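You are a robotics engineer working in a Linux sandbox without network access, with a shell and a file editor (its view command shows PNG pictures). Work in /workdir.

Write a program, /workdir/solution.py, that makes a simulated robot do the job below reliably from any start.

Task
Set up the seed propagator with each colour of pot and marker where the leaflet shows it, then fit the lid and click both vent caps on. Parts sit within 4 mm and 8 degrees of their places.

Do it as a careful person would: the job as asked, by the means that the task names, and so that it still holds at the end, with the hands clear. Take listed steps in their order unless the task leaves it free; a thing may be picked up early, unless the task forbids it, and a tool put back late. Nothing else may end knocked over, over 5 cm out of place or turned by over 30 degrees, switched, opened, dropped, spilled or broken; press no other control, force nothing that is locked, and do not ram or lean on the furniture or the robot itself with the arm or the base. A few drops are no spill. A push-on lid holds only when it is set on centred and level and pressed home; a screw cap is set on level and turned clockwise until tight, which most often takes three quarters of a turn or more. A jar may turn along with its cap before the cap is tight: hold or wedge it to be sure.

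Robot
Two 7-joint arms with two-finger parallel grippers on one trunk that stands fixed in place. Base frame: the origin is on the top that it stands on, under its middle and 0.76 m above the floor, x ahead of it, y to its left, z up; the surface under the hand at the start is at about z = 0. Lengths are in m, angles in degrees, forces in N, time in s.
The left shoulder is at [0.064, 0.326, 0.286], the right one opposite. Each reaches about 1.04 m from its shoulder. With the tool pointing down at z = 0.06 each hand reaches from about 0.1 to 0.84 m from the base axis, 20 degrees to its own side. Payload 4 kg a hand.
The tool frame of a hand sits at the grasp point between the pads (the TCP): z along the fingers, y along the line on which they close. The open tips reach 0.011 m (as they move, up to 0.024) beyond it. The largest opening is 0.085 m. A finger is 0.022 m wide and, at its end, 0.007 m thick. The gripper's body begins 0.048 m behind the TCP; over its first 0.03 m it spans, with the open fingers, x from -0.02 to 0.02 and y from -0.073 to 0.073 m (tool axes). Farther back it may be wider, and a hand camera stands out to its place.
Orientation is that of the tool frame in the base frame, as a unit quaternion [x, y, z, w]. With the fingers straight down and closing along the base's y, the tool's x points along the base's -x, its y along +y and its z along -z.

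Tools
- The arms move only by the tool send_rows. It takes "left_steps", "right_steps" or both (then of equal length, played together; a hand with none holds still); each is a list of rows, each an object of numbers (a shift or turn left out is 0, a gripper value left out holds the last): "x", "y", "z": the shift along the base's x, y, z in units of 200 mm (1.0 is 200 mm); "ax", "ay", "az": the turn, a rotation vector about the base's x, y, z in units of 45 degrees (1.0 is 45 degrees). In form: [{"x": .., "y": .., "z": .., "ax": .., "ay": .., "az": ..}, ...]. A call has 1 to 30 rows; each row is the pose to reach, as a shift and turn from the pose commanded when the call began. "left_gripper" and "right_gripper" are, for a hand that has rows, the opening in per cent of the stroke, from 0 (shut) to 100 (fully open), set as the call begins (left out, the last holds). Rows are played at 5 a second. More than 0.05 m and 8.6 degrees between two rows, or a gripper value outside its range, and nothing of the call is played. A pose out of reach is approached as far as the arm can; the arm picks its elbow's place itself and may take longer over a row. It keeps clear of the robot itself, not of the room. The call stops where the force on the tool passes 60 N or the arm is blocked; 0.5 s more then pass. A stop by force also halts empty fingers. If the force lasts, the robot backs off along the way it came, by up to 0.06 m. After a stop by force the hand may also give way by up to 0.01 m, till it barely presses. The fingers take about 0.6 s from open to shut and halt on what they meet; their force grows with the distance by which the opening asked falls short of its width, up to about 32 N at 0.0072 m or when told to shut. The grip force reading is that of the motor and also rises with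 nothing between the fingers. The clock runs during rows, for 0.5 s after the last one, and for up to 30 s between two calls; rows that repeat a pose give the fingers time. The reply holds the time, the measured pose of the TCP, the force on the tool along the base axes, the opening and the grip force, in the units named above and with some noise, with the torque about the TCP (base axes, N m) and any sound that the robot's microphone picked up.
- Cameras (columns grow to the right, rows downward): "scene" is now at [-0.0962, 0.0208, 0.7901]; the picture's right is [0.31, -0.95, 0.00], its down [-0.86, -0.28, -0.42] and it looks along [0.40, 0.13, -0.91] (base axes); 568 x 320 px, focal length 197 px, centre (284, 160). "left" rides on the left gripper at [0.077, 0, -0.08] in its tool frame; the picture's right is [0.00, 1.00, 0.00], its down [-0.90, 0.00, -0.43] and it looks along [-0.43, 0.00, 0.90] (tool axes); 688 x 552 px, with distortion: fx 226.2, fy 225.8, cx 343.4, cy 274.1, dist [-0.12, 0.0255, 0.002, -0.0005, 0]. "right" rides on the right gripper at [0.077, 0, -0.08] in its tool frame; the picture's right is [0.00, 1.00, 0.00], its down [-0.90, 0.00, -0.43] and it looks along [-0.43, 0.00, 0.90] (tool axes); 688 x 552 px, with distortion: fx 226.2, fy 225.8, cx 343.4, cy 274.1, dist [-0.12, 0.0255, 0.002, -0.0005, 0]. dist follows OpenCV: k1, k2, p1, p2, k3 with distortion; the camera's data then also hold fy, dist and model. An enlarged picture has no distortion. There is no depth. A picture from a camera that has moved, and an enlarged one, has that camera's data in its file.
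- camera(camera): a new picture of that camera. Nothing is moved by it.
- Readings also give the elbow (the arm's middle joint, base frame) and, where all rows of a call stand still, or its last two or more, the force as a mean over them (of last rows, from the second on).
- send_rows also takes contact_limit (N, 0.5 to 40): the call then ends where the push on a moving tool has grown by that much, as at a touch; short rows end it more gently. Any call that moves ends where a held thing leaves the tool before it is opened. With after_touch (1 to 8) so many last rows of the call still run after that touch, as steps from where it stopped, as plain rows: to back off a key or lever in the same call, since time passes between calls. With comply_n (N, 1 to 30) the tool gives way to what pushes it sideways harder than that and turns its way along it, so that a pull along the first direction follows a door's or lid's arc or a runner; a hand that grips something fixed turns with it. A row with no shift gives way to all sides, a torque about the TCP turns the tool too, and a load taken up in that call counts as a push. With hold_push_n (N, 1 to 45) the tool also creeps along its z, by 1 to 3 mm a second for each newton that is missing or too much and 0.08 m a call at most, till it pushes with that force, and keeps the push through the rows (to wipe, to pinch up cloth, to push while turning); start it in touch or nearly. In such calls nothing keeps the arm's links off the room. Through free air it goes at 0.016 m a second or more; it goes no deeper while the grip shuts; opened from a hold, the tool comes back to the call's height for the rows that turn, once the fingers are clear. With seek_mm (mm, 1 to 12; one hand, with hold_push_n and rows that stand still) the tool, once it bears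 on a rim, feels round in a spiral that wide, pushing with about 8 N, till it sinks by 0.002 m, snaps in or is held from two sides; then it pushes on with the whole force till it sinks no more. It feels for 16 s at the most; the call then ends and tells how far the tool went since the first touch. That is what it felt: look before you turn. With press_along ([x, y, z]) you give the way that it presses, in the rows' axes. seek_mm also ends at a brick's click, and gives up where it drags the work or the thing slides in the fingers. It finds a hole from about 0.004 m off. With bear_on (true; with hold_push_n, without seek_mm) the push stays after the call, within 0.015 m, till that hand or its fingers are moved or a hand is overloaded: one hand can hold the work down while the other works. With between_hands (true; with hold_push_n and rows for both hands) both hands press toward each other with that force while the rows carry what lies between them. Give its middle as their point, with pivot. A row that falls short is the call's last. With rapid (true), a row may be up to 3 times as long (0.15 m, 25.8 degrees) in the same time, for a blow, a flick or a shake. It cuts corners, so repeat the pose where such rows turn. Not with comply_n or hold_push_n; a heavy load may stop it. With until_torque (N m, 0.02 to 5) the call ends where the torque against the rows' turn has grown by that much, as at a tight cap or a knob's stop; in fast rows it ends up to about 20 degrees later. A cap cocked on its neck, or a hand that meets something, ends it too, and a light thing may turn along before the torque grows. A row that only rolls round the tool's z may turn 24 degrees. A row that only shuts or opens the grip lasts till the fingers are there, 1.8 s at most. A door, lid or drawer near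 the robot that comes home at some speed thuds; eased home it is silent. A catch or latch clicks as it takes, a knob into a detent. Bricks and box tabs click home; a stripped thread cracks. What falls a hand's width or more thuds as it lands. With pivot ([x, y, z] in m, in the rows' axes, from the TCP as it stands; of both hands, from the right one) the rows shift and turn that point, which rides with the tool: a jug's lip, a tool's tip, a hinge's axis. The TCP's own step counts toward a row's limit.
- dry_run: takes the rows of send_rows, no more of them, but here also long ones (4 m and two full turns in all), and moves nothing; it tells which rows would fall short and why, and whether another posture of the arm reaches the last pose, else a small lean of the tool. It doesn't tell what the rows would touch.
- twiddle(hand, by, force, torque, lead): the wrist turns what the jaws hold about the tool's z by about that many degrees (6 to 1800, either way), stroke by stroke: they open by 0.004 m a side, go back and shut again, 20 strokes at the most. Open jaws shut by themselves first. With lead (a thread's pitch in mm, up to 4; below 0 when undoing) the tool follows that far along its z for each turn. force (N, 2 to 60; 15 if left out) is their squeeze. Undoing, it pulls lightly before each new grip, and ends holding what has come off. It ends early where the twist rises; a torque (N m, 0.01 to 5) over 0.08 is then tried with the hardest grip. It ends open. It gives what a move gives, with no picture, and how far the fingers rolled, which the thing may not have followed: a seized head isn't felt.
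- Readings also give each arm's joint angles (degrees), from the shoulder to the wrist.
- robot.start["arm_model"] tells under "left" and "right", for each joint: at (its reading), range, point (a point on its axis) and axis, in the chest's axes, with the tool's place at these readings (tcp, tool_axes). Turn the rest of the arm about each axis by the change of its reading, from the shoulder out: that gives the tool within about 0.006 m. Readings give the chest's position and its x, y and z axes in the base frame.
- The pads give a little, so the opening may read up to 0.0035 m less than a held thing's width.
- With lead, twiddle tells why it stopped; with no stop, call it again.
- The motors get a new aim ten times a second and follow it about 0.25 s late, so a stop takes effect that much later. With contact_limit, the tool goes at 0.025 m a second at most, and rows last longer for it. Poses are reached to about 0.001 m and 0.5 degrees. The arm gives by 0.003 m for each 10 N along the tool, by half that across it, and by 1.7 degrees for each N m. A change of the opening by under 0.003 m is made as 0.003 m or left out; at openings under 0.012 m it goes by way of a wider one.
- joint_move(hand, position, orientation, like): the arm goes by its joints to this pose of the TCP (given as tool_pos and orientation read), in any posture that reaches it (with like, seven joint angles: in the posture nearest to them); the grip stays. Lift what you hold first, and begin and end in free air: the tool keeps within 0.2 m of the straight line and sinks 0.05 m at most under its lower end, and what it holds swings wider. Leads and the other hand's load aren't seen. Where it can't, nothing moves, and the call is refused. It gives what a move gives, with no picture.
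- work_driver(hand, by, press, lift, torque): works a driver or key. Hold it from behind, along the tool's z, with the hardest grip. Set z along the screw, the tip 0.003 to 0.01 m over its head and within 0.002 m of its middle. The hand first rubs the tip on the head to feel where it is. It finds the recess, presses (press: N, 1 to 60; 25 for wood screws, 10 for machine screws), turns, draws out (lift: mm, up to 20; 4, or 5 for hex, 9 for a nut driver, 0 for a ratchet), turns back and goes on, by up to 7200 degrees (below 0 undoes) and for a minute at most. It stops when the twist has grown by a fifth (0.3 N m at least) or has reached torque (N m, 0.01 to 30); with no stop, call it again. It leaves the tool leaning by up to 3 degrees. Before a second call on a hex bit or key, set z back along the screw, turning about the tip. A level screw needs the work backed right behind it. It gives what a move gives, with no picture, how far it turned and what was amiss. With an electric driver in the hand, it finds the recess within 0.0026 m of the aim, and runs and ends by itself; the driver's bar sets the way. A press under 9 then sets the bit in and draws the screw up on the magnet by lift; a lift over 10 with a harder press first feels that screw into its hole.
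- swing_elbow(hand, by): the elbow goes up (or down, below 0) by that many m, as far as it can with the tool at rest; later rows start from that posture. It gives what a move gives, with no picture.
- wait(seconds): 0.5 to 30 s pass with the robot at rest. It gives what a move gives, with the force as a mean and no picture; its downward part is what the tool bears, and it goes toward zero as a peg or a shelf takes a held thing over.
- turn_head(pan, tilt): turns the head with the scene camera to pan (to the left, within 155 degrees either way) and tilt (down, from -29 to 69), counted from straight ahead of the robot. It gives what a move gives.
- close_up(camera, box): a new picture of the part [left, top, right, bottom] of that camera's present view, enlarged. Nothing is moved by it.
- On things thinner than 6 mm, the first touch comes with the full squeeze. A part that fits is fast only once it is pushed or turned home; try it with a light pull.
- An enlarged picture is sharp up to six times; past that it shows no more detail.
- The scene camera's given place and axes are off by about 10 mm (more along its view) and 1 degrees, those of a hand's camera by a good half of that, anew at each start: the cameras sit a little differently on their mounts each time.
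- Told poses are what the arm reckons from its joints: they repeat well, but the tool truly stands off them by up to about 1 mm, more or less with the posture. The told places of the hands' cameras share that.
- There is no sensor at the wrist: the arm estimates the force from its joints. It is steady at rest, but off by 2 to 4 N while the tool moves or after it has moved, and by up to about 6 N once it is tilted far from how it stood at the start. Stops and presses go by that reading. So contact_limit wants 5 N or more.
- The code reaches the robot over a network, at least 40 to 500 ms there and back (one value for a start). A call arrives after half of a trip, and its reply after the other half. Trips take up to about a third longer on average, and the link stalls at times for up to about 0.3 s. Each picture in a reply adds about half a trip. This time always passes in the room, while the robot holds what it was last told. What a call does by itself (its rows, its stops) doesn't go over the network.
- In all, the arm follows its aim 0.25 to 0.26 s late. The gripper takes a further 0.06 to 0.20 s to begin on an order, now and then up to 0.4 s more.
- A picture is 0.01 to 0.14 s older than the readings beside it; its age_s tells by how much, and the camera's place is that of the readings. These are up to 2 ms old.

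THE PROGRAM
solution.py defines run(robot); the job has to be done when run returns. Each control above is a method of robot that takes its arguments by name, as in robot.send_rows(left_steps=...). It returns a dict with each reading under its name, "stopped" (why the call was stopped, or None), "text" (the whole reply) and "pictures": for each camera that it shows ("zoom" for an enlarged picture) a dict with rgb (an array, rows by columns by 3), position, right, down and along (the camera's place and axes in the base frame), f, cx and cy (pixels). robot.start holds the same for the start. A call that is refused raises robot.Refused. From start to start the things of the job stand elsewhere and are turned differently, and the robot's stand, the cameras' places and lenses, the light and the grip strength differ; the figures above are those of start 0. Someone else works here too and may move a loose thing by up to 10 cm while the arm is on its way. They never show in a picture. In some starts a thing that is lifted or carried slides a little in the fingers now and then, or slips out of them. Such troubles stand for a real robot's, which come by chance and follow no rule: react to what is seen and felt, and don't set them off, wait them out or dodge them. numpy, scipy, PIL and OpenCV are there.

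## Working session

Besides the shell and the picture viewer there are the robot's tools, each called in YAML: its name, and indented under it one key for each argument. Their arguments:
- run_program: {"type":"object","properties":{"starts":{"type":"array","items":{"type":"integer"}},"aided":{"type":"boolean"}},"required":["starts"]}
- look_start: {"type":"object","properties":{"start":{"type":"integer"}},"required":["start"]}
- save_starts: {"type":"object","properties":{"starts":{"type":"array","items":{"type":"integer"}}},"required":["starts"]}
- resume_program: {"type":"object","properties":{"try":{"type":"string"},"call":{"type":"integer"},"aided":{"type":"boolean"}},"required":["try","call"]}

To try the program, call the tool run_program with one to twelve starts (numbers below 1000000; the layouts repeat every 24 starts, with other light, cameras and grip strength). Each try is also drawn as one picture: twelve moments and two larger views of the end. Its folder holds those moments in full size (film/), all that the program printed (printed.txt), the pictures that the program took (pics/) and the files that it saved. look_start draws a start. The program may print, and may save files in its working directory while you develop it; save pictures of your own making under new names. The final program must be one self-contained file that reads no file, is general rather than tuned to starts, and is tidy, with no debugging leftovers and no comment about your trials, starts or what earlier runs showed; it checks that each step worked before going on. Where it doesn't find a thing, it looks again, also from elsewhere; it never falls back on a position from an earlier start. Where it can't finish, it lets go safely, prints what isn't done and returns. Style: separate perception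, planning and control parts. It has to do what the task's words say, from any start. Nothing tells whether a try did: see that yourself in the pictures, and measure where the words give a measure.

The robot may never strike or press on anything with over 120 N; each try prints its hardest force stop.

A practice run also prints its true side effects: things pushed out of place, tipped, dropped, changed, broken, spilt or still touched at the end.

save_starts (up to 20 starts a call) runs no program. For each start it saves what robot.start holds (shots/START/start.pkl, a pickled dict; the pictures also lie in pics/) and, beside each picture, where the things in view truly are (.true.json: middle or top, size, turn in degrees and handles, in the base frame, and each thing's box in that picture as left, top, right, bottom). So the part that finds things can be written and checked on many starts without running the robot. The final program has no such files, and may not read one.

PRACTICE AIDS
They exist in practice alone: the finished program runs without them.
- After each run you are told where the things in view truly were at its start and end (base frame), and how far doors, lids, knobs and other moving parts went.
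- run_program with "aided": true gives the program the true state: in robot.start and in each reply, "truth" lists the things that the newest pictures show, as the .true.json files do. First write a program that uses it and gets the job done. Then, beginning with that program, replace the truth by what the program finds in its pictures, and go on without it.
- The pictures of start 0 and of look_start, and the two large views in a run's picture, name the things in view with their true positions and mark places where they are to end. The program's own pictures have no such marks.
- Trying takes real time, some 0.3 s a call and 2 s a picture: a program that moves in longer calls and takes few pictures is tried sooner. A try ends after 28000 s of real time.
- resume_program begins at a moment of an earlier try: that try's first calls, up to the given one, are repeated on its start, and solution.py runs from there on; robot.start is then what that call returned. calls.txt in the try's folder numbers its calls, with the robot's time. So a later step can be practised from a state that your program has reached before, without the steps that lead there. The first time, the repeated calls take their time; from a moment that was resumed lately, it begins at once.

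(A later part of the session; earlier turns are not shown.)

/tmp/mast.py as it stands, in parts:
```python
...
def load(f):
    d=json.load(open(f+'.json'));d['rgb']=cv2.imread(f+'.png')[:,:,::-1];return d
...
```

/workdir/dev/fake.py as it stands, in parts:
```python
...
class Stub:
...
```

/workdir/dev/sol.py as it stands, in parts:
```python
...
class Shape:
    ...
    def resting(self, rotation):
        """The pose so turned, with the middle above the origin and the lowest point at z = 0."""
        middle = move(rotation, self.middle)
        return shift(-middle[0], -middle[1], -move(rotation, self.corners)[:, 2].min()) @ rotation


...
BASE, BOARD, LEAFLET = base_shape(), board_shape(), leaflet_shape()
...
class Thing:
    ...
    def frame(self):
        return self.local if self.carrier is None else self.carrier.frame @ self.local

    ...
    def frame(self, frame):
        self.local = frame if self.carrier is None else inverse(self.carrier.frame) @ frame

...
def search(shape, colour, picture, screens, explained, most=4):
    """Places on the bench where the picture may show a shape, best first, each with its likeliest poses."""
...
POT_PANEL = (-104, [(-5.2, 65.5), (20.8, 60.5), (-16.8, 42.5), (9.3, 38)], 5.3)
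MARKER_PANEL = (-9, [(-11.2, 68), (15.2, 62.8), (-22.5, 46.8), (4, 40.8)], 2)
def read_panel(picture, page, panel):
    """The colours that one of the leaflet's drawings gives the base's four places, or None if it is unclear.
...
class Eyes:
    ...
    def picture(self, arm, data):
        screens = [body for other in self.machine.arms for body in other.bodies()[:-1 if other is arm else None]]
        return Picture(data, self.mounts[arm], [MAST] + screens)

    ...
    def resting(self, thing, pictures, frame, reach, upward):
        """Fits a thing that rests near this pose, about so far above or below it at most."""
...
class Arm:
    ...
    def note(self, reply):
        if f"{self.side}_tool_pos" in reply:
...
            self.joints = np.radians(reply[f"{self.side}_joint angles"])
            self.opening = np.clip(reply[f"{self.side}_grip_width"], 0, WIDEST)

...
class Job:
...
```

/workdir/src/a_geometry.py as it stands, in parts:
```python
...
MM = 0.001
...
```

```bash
            options += [(cost, arm, posture) for cost, spare, posture in zip(costs, room, joints) if spare > TRANSIT]
        if not options:
            raise Trouble("there is no place to look from")
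        return min(options, key=lambda option: option[0])[1:]
'''
open(p,'w').write(s)

p='src/h_control.py'; s=open(p).read()
a=s.index('class Machine');b=s.index('    def _send(')
s=s[:a]+'''class Machine:
    """The robot's controls; each reply updates what is known of both arms, and the sounds heard so far."""

    def __init__(self, robot):
        self.robot, self.heard = robot, []
        chest = pose(np.transpose(robot.start["chest axes"]), robot.start["chest position"])
        self.arms = [Arm(self, side, Chain(robot.start["arm_model"][side], chest)) for side in ("left", "right")]
        for arm in self.arms:
            arm.note(robot.start)

    def call(self, control, **arguments):
        try:
            reply = getattr(self.robot, control)(**arguments)
        except self.robot.Refused as refusal:
            raise Trouble(f"{control} was refused: {refusal}") from refusal
        self.heard.append(str(reply.get("heard")))
        for arm in self.arms:
            arm.note(reply)
        for arm in self.arms:
            arm.mind_load()
        return reply


class Arm:
    """One arm: its readings (frame is the tool's pose), the thing that it holds, and its plain moves."""

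    def __init__(self, machine, side, chain):
        self.machine, self.side, self.chain = machine, side, chain
        self.frame = self.joints = self.opening = self.load = self.load_width = None

    def note(self, reply):
        if f"{self.side}_tool_pos" in reply:
            self.frame = pose(Rotation.from_quat(reply[f"{self.side}_orientation"]).as_matrix(), reply[f"{self.side}_tool_pos"])
            self.joints = np.radians(reply[f"{self.side}_joint angles"])
            self.opening = np.clip(reply[f"{self.side}_grip_width"], 0, WIDEST)

    def mind_load(self):
        if self.load is not None and self.opening < 0.88 * self.load_width - MM:
            thing, self.load = self.load, None
            thing.ride_on(None)
            thing.lost = True
            raise Trouble(f"the {thing.name} is not between the fingers")

    def bodies(self, joints=None):
        """The column, the links and the hand, now or in a given posture; the camera's case comes last."""
        tools, points, _ = self.chain.forward((self.joints if joints is None else joints)[None])
        tool = self.frame if joints is None else tools[0]
        corners = [self.chain.shoulder * (1, 1, 0), *points[0, [1, 3, 5]], move(tool, -0.22 * Z)]
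        links = [rod(f"{self.side} arm", a, b, 0.052) for a, b in zip(corners, corners[1:])]
        return links + [Body(f"{self.side} hand", tool, solids)
                        for solids in (pads(self.opening) + knuckles(self.opening) + HOUSING, [CAMERA_CASE])]

'''+s[b:]
s=s.replace("self.tool[:3, 3]","self.frame[:3, 3]").replace("inverse(self.tool)","inverse(self.frame)")
s=s.replace('''    def push(self, force, rows=10, **options):
        """Presses straight down with so many newtons. Returns the reply."""
        return self._send(''','''    def seize(self, thing, hold):
        """Shuts the fingers on a thing, which they bring to its place in the hold."""
        self.grip(hold.width - 12 * MM)
        if self.opening > hold.width + 3 * MM:
            raise Trouble(f"the fingers do not close on the {thing.name}")
        self.load, self.load_width = thing, hold.width
        thing.ride_on(self)
        self.mind_load()

    def release(self):
        thing, self.load = self.load, None
        thing.ride_on(None)
        self.grip(self.load_width + 2 * PUT_GAP)

    def push(self, force, rows=8, **options):
        """Presses straight down with so many newtons."""
        self._send(''')
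s=s.replace('"""Shuts the fingers on a thing, which they bring to its place in the hold."""','"""Shuts the fingers on a thing and makes sure that they stand as wide as it is."""')
open(p,'w').write(s)
EOF
cat > src/i_job.py <<'EOF'


# ======================================================================================
# The job
# ======================================================================================

ATTEMPTS = 8            # for each step, before it is given up
TOUCH = 8               # N, the push at which a hand on its way in has met something
SEATING = 10            # N, enough to seat a loose fit
GRIP_HOLDS = 22         # N, the hardest push under which a part stays put between the fingers
IN_PLACE = (3 * MM, 6 * DEG)


class Job:
    """The steps of the work. Each makes sure of its effect and raises Trouble if that is missing."""

    def __init__(self, robot):
        self.machine, self.bench = Machine(robot), Bench()
        self.arms = self.machine.arms
        self.planner, self.eyes = Planner(self.bench, self.arms), Eyes(self.machine, self.bench)
        self.seats = {}

    # ----- Getting about

    def park(self, arm):
        home = self.planner.home(arm)
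        if np.abs(home - arm.joints).max() > 2 * DEG:
            arm.follow(self.planner.route(arm, home))

    def go(self, arm, posture):
        for other in self.arms:
            if other is not arm and other.load is None:
                self.park(other)
        arm.follow(self.planner.route(arm, posture))

    def look_at(self, points, distance, wishes, without=(), arms=None):
        """Brings an empty hand's camera to where it sees the points, and returns its arm."""
        arms = arms or [arm for arm in self.arms if arm.load is None]
        arm, posture = self.planner.view(arms, points, distance, wishes, without)
        self.go(arm, posture)
        return arm

    def insist(self, step, *arguments):
        """Repeats a step, each time from how things then stand, until it reports that it is done."""
        for _ in range(ATTEMPTS):
            try:
                if step(*arguments):
                    return
            except Trouble as trouble:
                print(f"Trying again: {trouble}.")
        raise Trouble("a step failed again and again")

    # ----- Finding things

    def scan(self, point, way, things):
        """Looks for those of the things that are lost from one lookout. Returns the arm and its picture."""
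        arm = self.look_at([point], 0.36, way, things)
        picture = self.eyes.wide(arm)
        for thing in self.bench.things:
            if thing in things and thing.lost:
                self.eyes.spot(thing, arm, picture)
        return arm, picture

    def hunt(self, things):
        """Looks from one place after another until none of the things is lost."""
        lost = [thing for thing in things if thing.lost]
        for arm in self.arms:
            if lost and arm.load is not None:
                self.park(arm)
        for point, way in self.planner.lookouts([thing.middle for thing in lost if thing.frame is not None]):
            if not any(thing.lost for thing in lost):
                return
            with contextlib.suppress(Trouble):
                self.scan(point, way, lost)
        raise Trouble("not found: " + ", ".join(thing.name for thing in lost if thing.lost))

    def calibrate(self, arm):
        base, pictures = self.bench.base, []
        self.hunt([base])
        for way in compass(4):
            self.look_at(base.corners[:8], 0.3, unit(0.6 * way - Z), [base], [arm])
            pictures.append(self.eyes.close(arm, base.corners))
        base.lost = not self.eyes.calibrate(arm, pictures)
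        return not base.lost

    def survey(self):
        """Finds the bench's ends and all that stands on it."""
        bench = self.bench
        for point, way in itertools.islice(self.planner.lookouts(), 3):
            arm, picture = self.scan(point, way, bench.things)
            if point[1] * arm.chain.shoulder[1] > 0:
                bench.ends[arm.side] = bench_end(picture, bench.bodies(), int(np.sign(point[1])))
        self.hunt([bench.leaflet, *bench.parts])
        bench.holders = [Body("holder", marker.frame, [HOLDER]) for marker in bench.markers.values()]
        bench.unsafe_below = 0.075
        return True

    def read_leaflet(self):
        leaflet = self.bench.leaflet
        self.hunt([leaflet])
        for aside in (0, 0.5, -0.5):
            way = unit(leaflet.frame[:3, :3] @ (aside, 1, 0))
            pots, markers = self.eyes.read_leaflet(self.look_at(move(leaflet.frame, PANELS), 0.3, way, [leaflet]))
            if pots and markers:
                self.seats = self.bench.seats(pots, markers)
                return True
        leaflet.lost = True
        raise Trouble("the leaflet cannot be read")

    # ----- Moving one part

    def take(self, thing, seat):
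        """Picks a thing up such that it can be put on the seat."""
        planned = thing.frame
        grasp = self.planner.grasp(thing, planned, seat.frame)
        arm, opening = grasp.arm, grasp.hold.width + 2 * TAKE_GAP
        self.go(arm, grasp.posture)
        arm.grip(opening)
        if not (self.eyes.check(thing, arm) and within(thing.shape, thing.frame, planned, 5 * MM, 6 * DEG)):
            raise Trouble(f"the {thing.name} is not where it was")
        tool, planned = thing.frame @ inverse(planned) @ grasp.tool, thing.frame
        arm.slide(backed(tool, BACK_OFF))
        try:
            if arm.slide(tool, contact_limit=TOUCH):
                thing.lost = True
                raise Trouble(f"the fingers met something on the way to the {thing.name}")
            if not (self.eyes.check(thing, arm, 4 * MM) and within(thing.shape, thing.frame, planned, 4 * MM, 6 * DEG)):
                raise Trouble(f"the {thing.name} has moved")
            arm.seize(thing, grasp.hold)
        except Trouble:
            arm.grip(opening)
            arm.slide(backed(arm.frame, BACK_OFF))
            raise
        arm.slide(raised(arm.frame, rise_to_carry(thing.shape, thing.frame)))

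    def observe(self, arm, anchor, thing, wishes):
        """A picture of a thing by the other hand, in agreement with what this arm knows of the anchor."""
        observer = self.look_at(move(thing.frame, thing.shape.surface), 0.12 + 2.2 * max(thing.shape.reach, 0.06) ** 1.3 + 0.08, wishes, [thing])
        picture = self.eyes.anchored(observer, anchor, thing)
        self.park(observer)
        return picture

    def gauge(self, arm, host):
        """Measures the held thing and its host. Returns the thing's pose in the hand as the hand's own camera has it.

        That camera sees a marker only edge on and the base only through the lid, so the other hand looks at those.
        """
        thing = arm.load
        own = self.eyes.close(arm, thing.corners)
        thing.local = glimpse = self.eyes.held(arm, [own], thing.local)
        if host is None:
            return glimpse
        if thing.shape is LID:
            self.eyes.locate(host, [self.observe(arm, thing, host, unit(compass(8)[1::2] - 0.6 * Z))])
        else:
            self.eyes.check(host, arm)
        if host.lost:
            raise Trouble(f"the {host.name} is not where it was")
        if thing.shape is MARKER:
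            faces = np.array([way for way in compass(16) if abs(way @ thing.frame[:3, 1]) > 0.65])
            thing.local = self.eyes.held(arm, [self.observe(arm, host, thing, unit(faces - 0.6 * Z))], thing.local)
        return glimpse

    def line_up(self, arm, seat):
        """Brings the held thing to just above its seat, and returns that seat as the thing is turned for it."""
        thing = arm.load
        for _ in range(4):
            plan = self.planner.delivery(arm, seat)
            if plan is None:
                raise Trouble(f"the {thing.name} cannot be put there as it is held")
            turned, planned = plan[0], plan[0].frame @ inverse(thing.local)
            self.go(arm, plan[1])
            glimpse = self.gauge(arm, seat.host)
            tool = turned.frame @ inverse(thing.local)
            change = to_twist(inverse(planned) @ tool)
            if np.linalg.norm(change[:3]) > 6 * MM or np.linalg.norm(change[3:]) > 5 * DEG:
                continue
            arm.slide(raised(tool, arm.frame[2, 3] - tool[2, 3]))
            stopped = arm.slide(raised(tool, seat.entry + 5 * MM), contact_limit=TOUCH)
            again = self.eyes.held(arm, [self.eyes.close(arm, thing.corners)], glimpse)
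            if not stopped and within(thing.shape, again, glimpse, 1.5 * MM, 1.5 * DEG):
                arm.slide(raised(tool, seat.entry + 4 * MM))
                return turned
            thing.local = again
            arm.slide(raised(arm.frame, rise_to_carry(thing.shape, thing.frame)))
        raise Trouble(f"the {thing.name} does not stay lined up with its place")

    def lower(self, arm, seat):
        """Sets the held thing down into its seat, feeling for the way in if it does not sink by itself."""
        thing = arm.load
        arm.slide(raised(seat.frame, -2 * MM) @ inverse(thing.local), step=3 * MM, contact_limit=TOUCH)
        arm.push(SEATING)
        if thing.frame[2, 3] - seat.frame[2, 3] > 0.75 * seat.entry > 0:
            arm.push(SEATING, seek_mm=4)
        if thing.shape in (CAP, LID) and seat.host is not None and thing.frame[2, 3] - seat.frame[2, 3] < 0.75 * seat.entry:
            arm.push(GRIP_HOLDS)
        if thing.frame[2, 3] - seat.frame[2, 3] > max(0.4 * seat.entry, 4 * MM) and thing.shape is not CAP:
            arm.slide(raised(arm.frame, rise_to_carry(thing.shape, thing.frame)))
            raise Trouble(f"the {thing.name} does not go down into its place")

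    def press_home(self, arm, cap, clicked):
        """Presses on a cap that sits on its neck with the shut fingers, harder each time, until it clicks."""
        arm.grip(0)
        tool, posture = self.planner.poke(arm, cap)
        self.go(arm, posture)
        arm.slide(raised(tool, -2 * MM), contact_limit=TOUCH)
        for force in (28, 36, 45):
            if not clicked():
                arm.push(force, rows=12)
        arm.slide(backed(arm.frame, BACK_OFF))

    def put(self, arm, seat):
        """Puts the held thing on a seat, lets go and looks whether it sits there."""
        thing = arm.load
        seat = self.line_up(arm, seat)
        self.machine.heard.clear()
        self.lower(arm, seat)
        arm.release()
        arm.slide(backed(arm.frame, BACK_OFF))
        thing.frame = raised(seat.frame, max(thing.frame[2, 3] - seat.frame[2, 3], 0) * (thing.shape is CAP))
        if not self.eyes.check(thing, arm, 5 * MM):
            raise Trouble(f"the {thing.name} is not where it was put")
        if seat.host is None:
            return

        def clicked():
            return any("snap" in sound or "click" in sound for sound in self.machine.heard)

        if thing.shape is CAP and not clicked() and within(CAP, thing.frame, seat.frame, 9 * MM, 10 * DEG):
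            self.press_home(arm, thing, clicked)
            thing.frame = seat.frame
            self.eyes.check(thing, arm, 5 * MM)
        if thing.lost or not within(thing.shape, thing.frame, seat.frame, *IN_PLACE) or (thing.shape is CAP and not clicked()):
            raise Trouble(f"the {thing.name} does not sit right")
        thing.ride_on(seat.host)

    def bring(self, thing, seat):
        if thing.carrier not in self.arms:
            self.take(thing, seat)
        self.put(thing.carrier, seat)

    def install(self, thing):
        """Takes a part to its seat or, where no one hold serves for that, to a place from which one does."""
        seat = self.seats[thing]
        self.hunt([seat.host, thing])
        if thing.carrier is not seat.host:
            self.bring(thing, seat if self.planner.can_bring(thing, seat) else self.planner.stopover(thing, seat.frame))
        return thing.carrier is seat.host

    def keep_in_reach(self, cap):
        """Moves a cap that the fitted lid would keep the hands from."""
        lid = self.bench.lid
        fitted = self.seats[lid].frame
        goal, later = fitted @ self.seats[cap].local, [lid.body(fitted)]
        self.hunt([cap])
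        if cap.carrier is None and self.planner.grasp(cap, cap.frame, goal, later):
            return True
        self.bring(cap, self.planner.stopover(cap, goal, later))
        return False

    # ----- The whole

    def inspect(self, things):
        """Looks at fitted parts from two sides, and counts those that do not sit right as loose again."""
        base, pictures = self.bench.base, []
        points = np.concatenate([thing.corners for thing in things])
        for way in unit(np.array([(1, 0.4, -1), (-1, -0.4, -1.4)])):
            pictures.append(self.eyes.close(self.look_at(points[::8], 0.27, way, self.bench.things), np.r_[points, base.corners]))
        if self.bench.lid not in things:
            self.eyes.locate(base, pictures)
        for thing in things:
            if not (self.eyes.locate(thing, pictures, 5 * MM) and within(thing.shape, thing.frame, self.seats[thing].frame, *IN_PLACE)):
                print(f"The {thing.name} does not sit right.")
                thing.ride_on(None)
        return all(thing.carrier is not None for thing in things)

    def complete(self, things):
        """Fits these parts in their order and has a look at the result."""
        for _ in range(3):
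            for thing in things:
                self.insist(self.install, thing)
            if self.inspect(things):
                return
        raise Trouble("the fitted parts do not pass the check")

    def work(self):
        bench = self.bench
        for arm in self.arms:
            self.insist(self.calibrate, arm)
        self.insist(self.survey)
        self.insist(self.read_leaflet)
        self.complete([thing for thing in self.seats if thing.shape in (POT, MARKER)])
        for cap in bench.caps:
            self.insist(self.keep_in_reach, cap)
        self.complete([bench.lid, *bench.caps])

    def set_down(self, arm):
        """Puts what a hand still holds on the first free place that it can reach."""
        if arm.load is not None:
            places = itertools.islice(self.planner.free_places(arm.load), 25)
            for place in filter(lambda place: self.planner.delivery(arm, place), places):
                self.put(arm, place)
                break
        return arm.load is None

    def finish(self):
        """Empties the hands, takes them away and tells what is left to do."""
        for arm in self.arms:
            with contextlib.suppress(Trouble):
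                self.insist(self.set_down, arm)
            with contextlib.suppress(Trouble):
                self.park(arm)
        left = [thing.name for thing in self.bench.parts if thing not in self.seats or thing.carrier is not self.seats[thing].host]
        print("Not done: " + ", ".join(left) + "." if left else "Done: pots, markers, lid and both vent caps are fitted.")


def run(robot):
    job = Job(robot)
    try:
        job.work()
    except Trouble as trouble:
        print(f"Stopped: {trouble}.")
    job.finish()
EOF
sed -i 's/^import itertools/import contextlib\nimport itertools/' src/a_geometry.py
sed -i 's/0.12 + 2.2 \* max(thing.shape.reach, 0.06) \*\* 1.3 + 0.08/0.2 + thing.shape.reach/' src/i_job.py
cat > dev/trace.py <<'EOF'


# ---- dev tracing
import pickle as _pk, time as _t, copy as _copy
np.set_printoptions(precision=1, suppress=True, linewidth=200)
def tw(T): return to_twist(T) / np.repeat([MM, DEG], 3)
TRUTH = {}; _S = dict(clock=0, calls=0, t0=_t.time(), job=None, n=0)
MK = dict(kale='blue', pea='red', lettuce='yellow', leek='white')
def say(*a): print(f"[{_S['calls']} {_S['clock']:.0f}s {_t.time() - _S['t0']:.0f}r]", *a)
def _eat(reply):
    tr = reply.get('truth')
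    if tr:
        tr = tr['things'] if isinstance(tr, dict) else tr
        caps = [t for t in tr if t['name'] == 'vent cap']
        for t in tr:
            n = t['name']
            n = n.split()[0] + ' pot' if n.endswith('seed pot') else MK[n.split()[0]] + ' marker' if 'marker' in n else {'propagator base': 'base', 'propagator lid': 'lid', 'seed pot board': 'board 1', 'lid board': 'board 2'}.get(n, n)
            if n != 'vent cap':
                job = _S['job']
                if n in TRUTH and job and np.linalg.norm(np.subtract(t['centre'], TRUTH[n]['centre'])) > .004 and not any(a.load and a.load.name == n for a in job.arms):
                    say('  TRUTH moved', n, TRUTH[n]['centre'], '->', t['centre'], t.get('tilt'))
                TRUTH[n] = t
        if caps: TRUTH['caps'] = caps if len(caps) > 1 else caps + sorted(TRUTH.get('caps', []), key=lambda t: -np.linalg.norm(np.subtract(t['centre'], caps[0]['centre'])))[:1]
def truth_of(th, frame=None):
    mid = move(th.frame if frame is None else frame, th.shape.middle)
    c = TRUTH.get('caps', []) if th.shape is CAP else [TRUTH[k] for k in ('board 1', 'board 2') if k in TRUTH] if th.shape is BOARD else [TRUTH[th.name]] if th.name in TRUTH else []
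    return min(c, key=lambda t: np.linalg.norm(mid - t['centre']), default=None)
def err(th, frame=None):
    frame = th.frame if frame is None else frame
    if frame is None: return ''
    t = truth_of(th, frame)
    mid = move(frame, th.shape.middle)
    if not t: return f"at {mid / MM} tilt {tilt_of(frame) / DEG:.1f} yaw {yaw_of(frame) / DEG:.1f}"
    return f"err {(mid - t['centre']) / MM} tilt {tilt_of(frame) / DEG:.1f}/{t.get('tilt')}" + ('' if th.shape.round else f" yaw {yaw_of(frame) / DEG:.1f}/{t.get('yaw')}")
def _wrap(cls, name):
    def deco(f):
        orig = getattr(cls, name)
        setattr(cls, name, lambda self, *a, **k: f(orig, self, *a, **k))
    return deco
@_wrap(Job, '__init__')
def _(o, s, robot): o(s, robot); _S['job'] = s; _eat(robot.start)
@_wrap(Machine, '__init__')
def _(o, s, robot):
    class R:
        start, Refused = robot.start, robot.Refused
        def __getattr__(r, name):
            def f(**k):
                reply = getattr(robot, name)(**k); _S['calls'] += 1; _S['clock'] = reply.get('clock', _S['clock']); _S['reply'] = reply; _eat(reply)
                if reply.get('stopped') and 'as much as was asked' not in reply['stopped']: say('  STOP', name, reply['stopped'][:160])
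                if reply.get('heard'): say('  HEARD', reply['heard'])
                return reply
            return f
    o(s, R())
@_wrap(Eyes, 'picture')
def _(o, s, arm, data):
    p = o(s, arm, data); p.number = _S['calls']
    d = {k: v for k, v in data.items() if k != 'rgb'}; d['png'] = cv2.imencode('.png', np.ascontiguousarray(data['rgb'][:, :, :3]))[1]
    _pk.dump(dict(data=d, side=arm.side, mount=s.mounts[arm], arms={a.side: (a.frame, a.joints, a.opening, a.load and a.load.name) for a in s.machine.arms},
                  things={t.name: (t.frame, t.lost) for t in s.bench.things}, holders=[h.frame for h in s.bench.holders], ends=dict(s.bench.ends), truth=dict(TRUTH)), open(f"p{_S['calls']:04d}.pkl", 'wb'))
    return p
_last = {}
@_wrap(Eyes, 'fit')
def _(o, s, thing, *a, **k):
    f = o(s, thing, *a, **k); _last['best'] = max(_last.get('best', 0), f.quality); _last['f'] = f; _last['n'] = _last.get('n', 0) + 1
    return f
@_wrap(Eyes, 'locate')
def _(o, s, thing, *a, **k):
    r = o(s, thing, *a, **k); say('  locate', thing.name, r, f"q{_last['f'].quality:.2f} n{_last['f'].count}", err(thing, _last['f'].frame)); return r
@_wrap(Eyes, 'spot')
def _(o, s, thing, *a):
    c = _S['calls']; o(s, thing, *a)
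    if not thing.lost or c != _S['calls']: say('  spot', thing.name, 'MISS' if thing.lost else err(thing), 'zooms', _S['calls'] - c)
@_wrap(Eyes, 'held')
def _(o, s, arm, pics, local):
    _last.clear()
    try: r = o(s, arm, pics, local)
    except Trouble: say('  held FAILED', _last.get('best'), err(arm.load)); raise
    say('  held', f"q{_last['best']:.2f} n{_last['f'].count} fits {_last['n']}", 'change', tw(inverse(local) @ r), err(arm.load, arm.frame @ r)); return r
@_wrap(Eyes, 'calibrate')
def _(o, s, arm, pics): r = o(s, arm, pics); say('calibrate', arm.side, r, tw(s.mounts[arm]), err(s.bench.base)); return r
@_wrap(Eyes, 'read_leaflet')
def _(o, s, arm): r = o(s, arm); say('leaflet', r, 'ends', s.bench.ends); return r
@_wrap(Job, 'scan')
def _(o, s, point, way, things): say('scan', point / MM, way, [t.name for t in things if t.lost][:4]); return o(s, point, way, things)
@_wrap(Job, 'take')
def _(o, s, thing, seat): say('take', thing.name, 'to', seat.host and seat.host.name, seat.frame[:3, 3] / MM); return o(s, thing, seat)
@_wrap(Arm, 'seize')
def _(o, s, thing, hold):
    try: return o(s, thing, hold)
    finally: say('  seize', s.side, f"lean {hold.lean / DEG:.0f} tool tilt {180 - tilt_of(s.frame) / DEG:.0f} open {s.opening / MM:.1f} N {_S['reply'][s.side + '_finger_force']}")
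@_wrap(Job, 'lower')
def _(o, s, arm, seat): _S['seat'] = seat; say('  near', tw(inverse(seat.frame) @ arm.load.frame)); return o(s, arm, seat)
@_wrap(Arm, 'push')
def _(o, s, force, **k):
    o(s, force, **k); say('  push', force, k or '', tw(inverse(_S['seat'].frame) @ s.load.frame) if s.load else s.frame[:3, 3] / MM, _S['reply'][s.side + '_ft_force'])
@_wrap(Job, 'put')
def _(o, s, arm, seat):
    t = arm.load; o(s, arm, seat); m = misfit(t.shape, t.frame, seat.frame); say('PLACED', t.name, f"{m[0] / MM:.1f} mm {m[1] / DEG:.1f} deg")
@_wrap(Job, 'inspect')
def _(o, s, things):
    r = o(s, things); say('INSPECT', r, [(round(m[0] / MM, 1), round(m[1] / DEG, 1)) for m in (np.array(misfit(t.shape, t.frame, s.seats[t].frame)).tolist() for t in things)]); return r
EOF
cat > dev/x2.py <<'EOF'


def run(robot):
    job = Job(robot)
    try:
        for arm in job.arms: job.insist(job.calibrate, arm)
        job.insist(job.survey); job.insist(job.read_leaflet)
    except Trouble as t: say('STOP', t)
    say('lost', [t.name for t in job.bench.things if t.lost])
EOF
sed -i 's/^ATTEMPTS = 8 /ATTEMPTS = 8 /' src/i_job.py
python3 dev/build.py dev/trace.py dev/x2.py; python3 -m pyflakes solution.py 2>/dev/null | head; python3 -c "import solution"
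```

```text
(no output)
```

```bash
cd /workdir; cat > /tmp/t3.py <<'EOF'
import sys;sys.path.insert(0,'/workdir/dev')
from fake import *
np.set_printoptions(precision=1,suppress=True,linewidth=200)
for n in (0,1,2,24):
    o=pickle.load(open(f'/workdir/runs/006_start{n}/out.pkl','rb'))
    j=Job(Stub(n%24));E=j.eyes;a=j.arms[0];b=j.bench
    for x in j.arms: x.note(o[3])
    pic=E.picture(a,o[3]['pictures']['left']);z=E.picture(a,o[4]['pictures']['zoom'])
    for pl in search(LEAFLET,'white',pic,[],[]):
        f=E.resting(b.leaflet,[pic],pl[0],.03,.006);print(n,f.frame[:3,3]/MM,f.quality,f.count,[read_panel(z,f.frame,p) for p in (POT_PANEL,MARKER_PANEL)])
EOF
python3 /tmp/t3.py
```

```text
0 [466.6  21.6  -5.2] 0.9117647058823529 102 [['yellow', 'blue', 'white', 'red'], ['yellow', 'blue', 'white', 'red']]
0 [ 349.2 -146.6    5.5] 0.0 6 [None, None]
0 [ 466.8 -271.2    4.1] 0.4931506849315068 73 [None, None]
0 [457.9 431.2   5.5] 0.140625 64 [None, None]
1 [ 453.  -152.    -5.4] 0.8529411764705882 102 [['yellow', 'blue', 'white', 'red'], ['yellow', 'blue', 'white', 'red']]
1 [ 371.7 -306.     5.6] 0.05660377358490566 53 [None, None]
2 [449.4 110.    3. ] 0.8627450980392157 102 [['yellow', 'blue', 'white', 'red'], ['yellow', 'blue', 'white', 'red']]
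2 [445.6 -69.2   4.8] 0.4215686274509804 102 [None, None]
2 [451.4 359.7   4.4] 0.4342105263157895 76 [None, None]
24 [448.8  21.6   6.7] 0.9215686274509803 102 [['yellow', 'blue', 'white', 'red'], ['yellow', 'blue', 'white', 'red']]
24 [ 360.6 -192.4    5.5] 0.0 0 [None, None]
```

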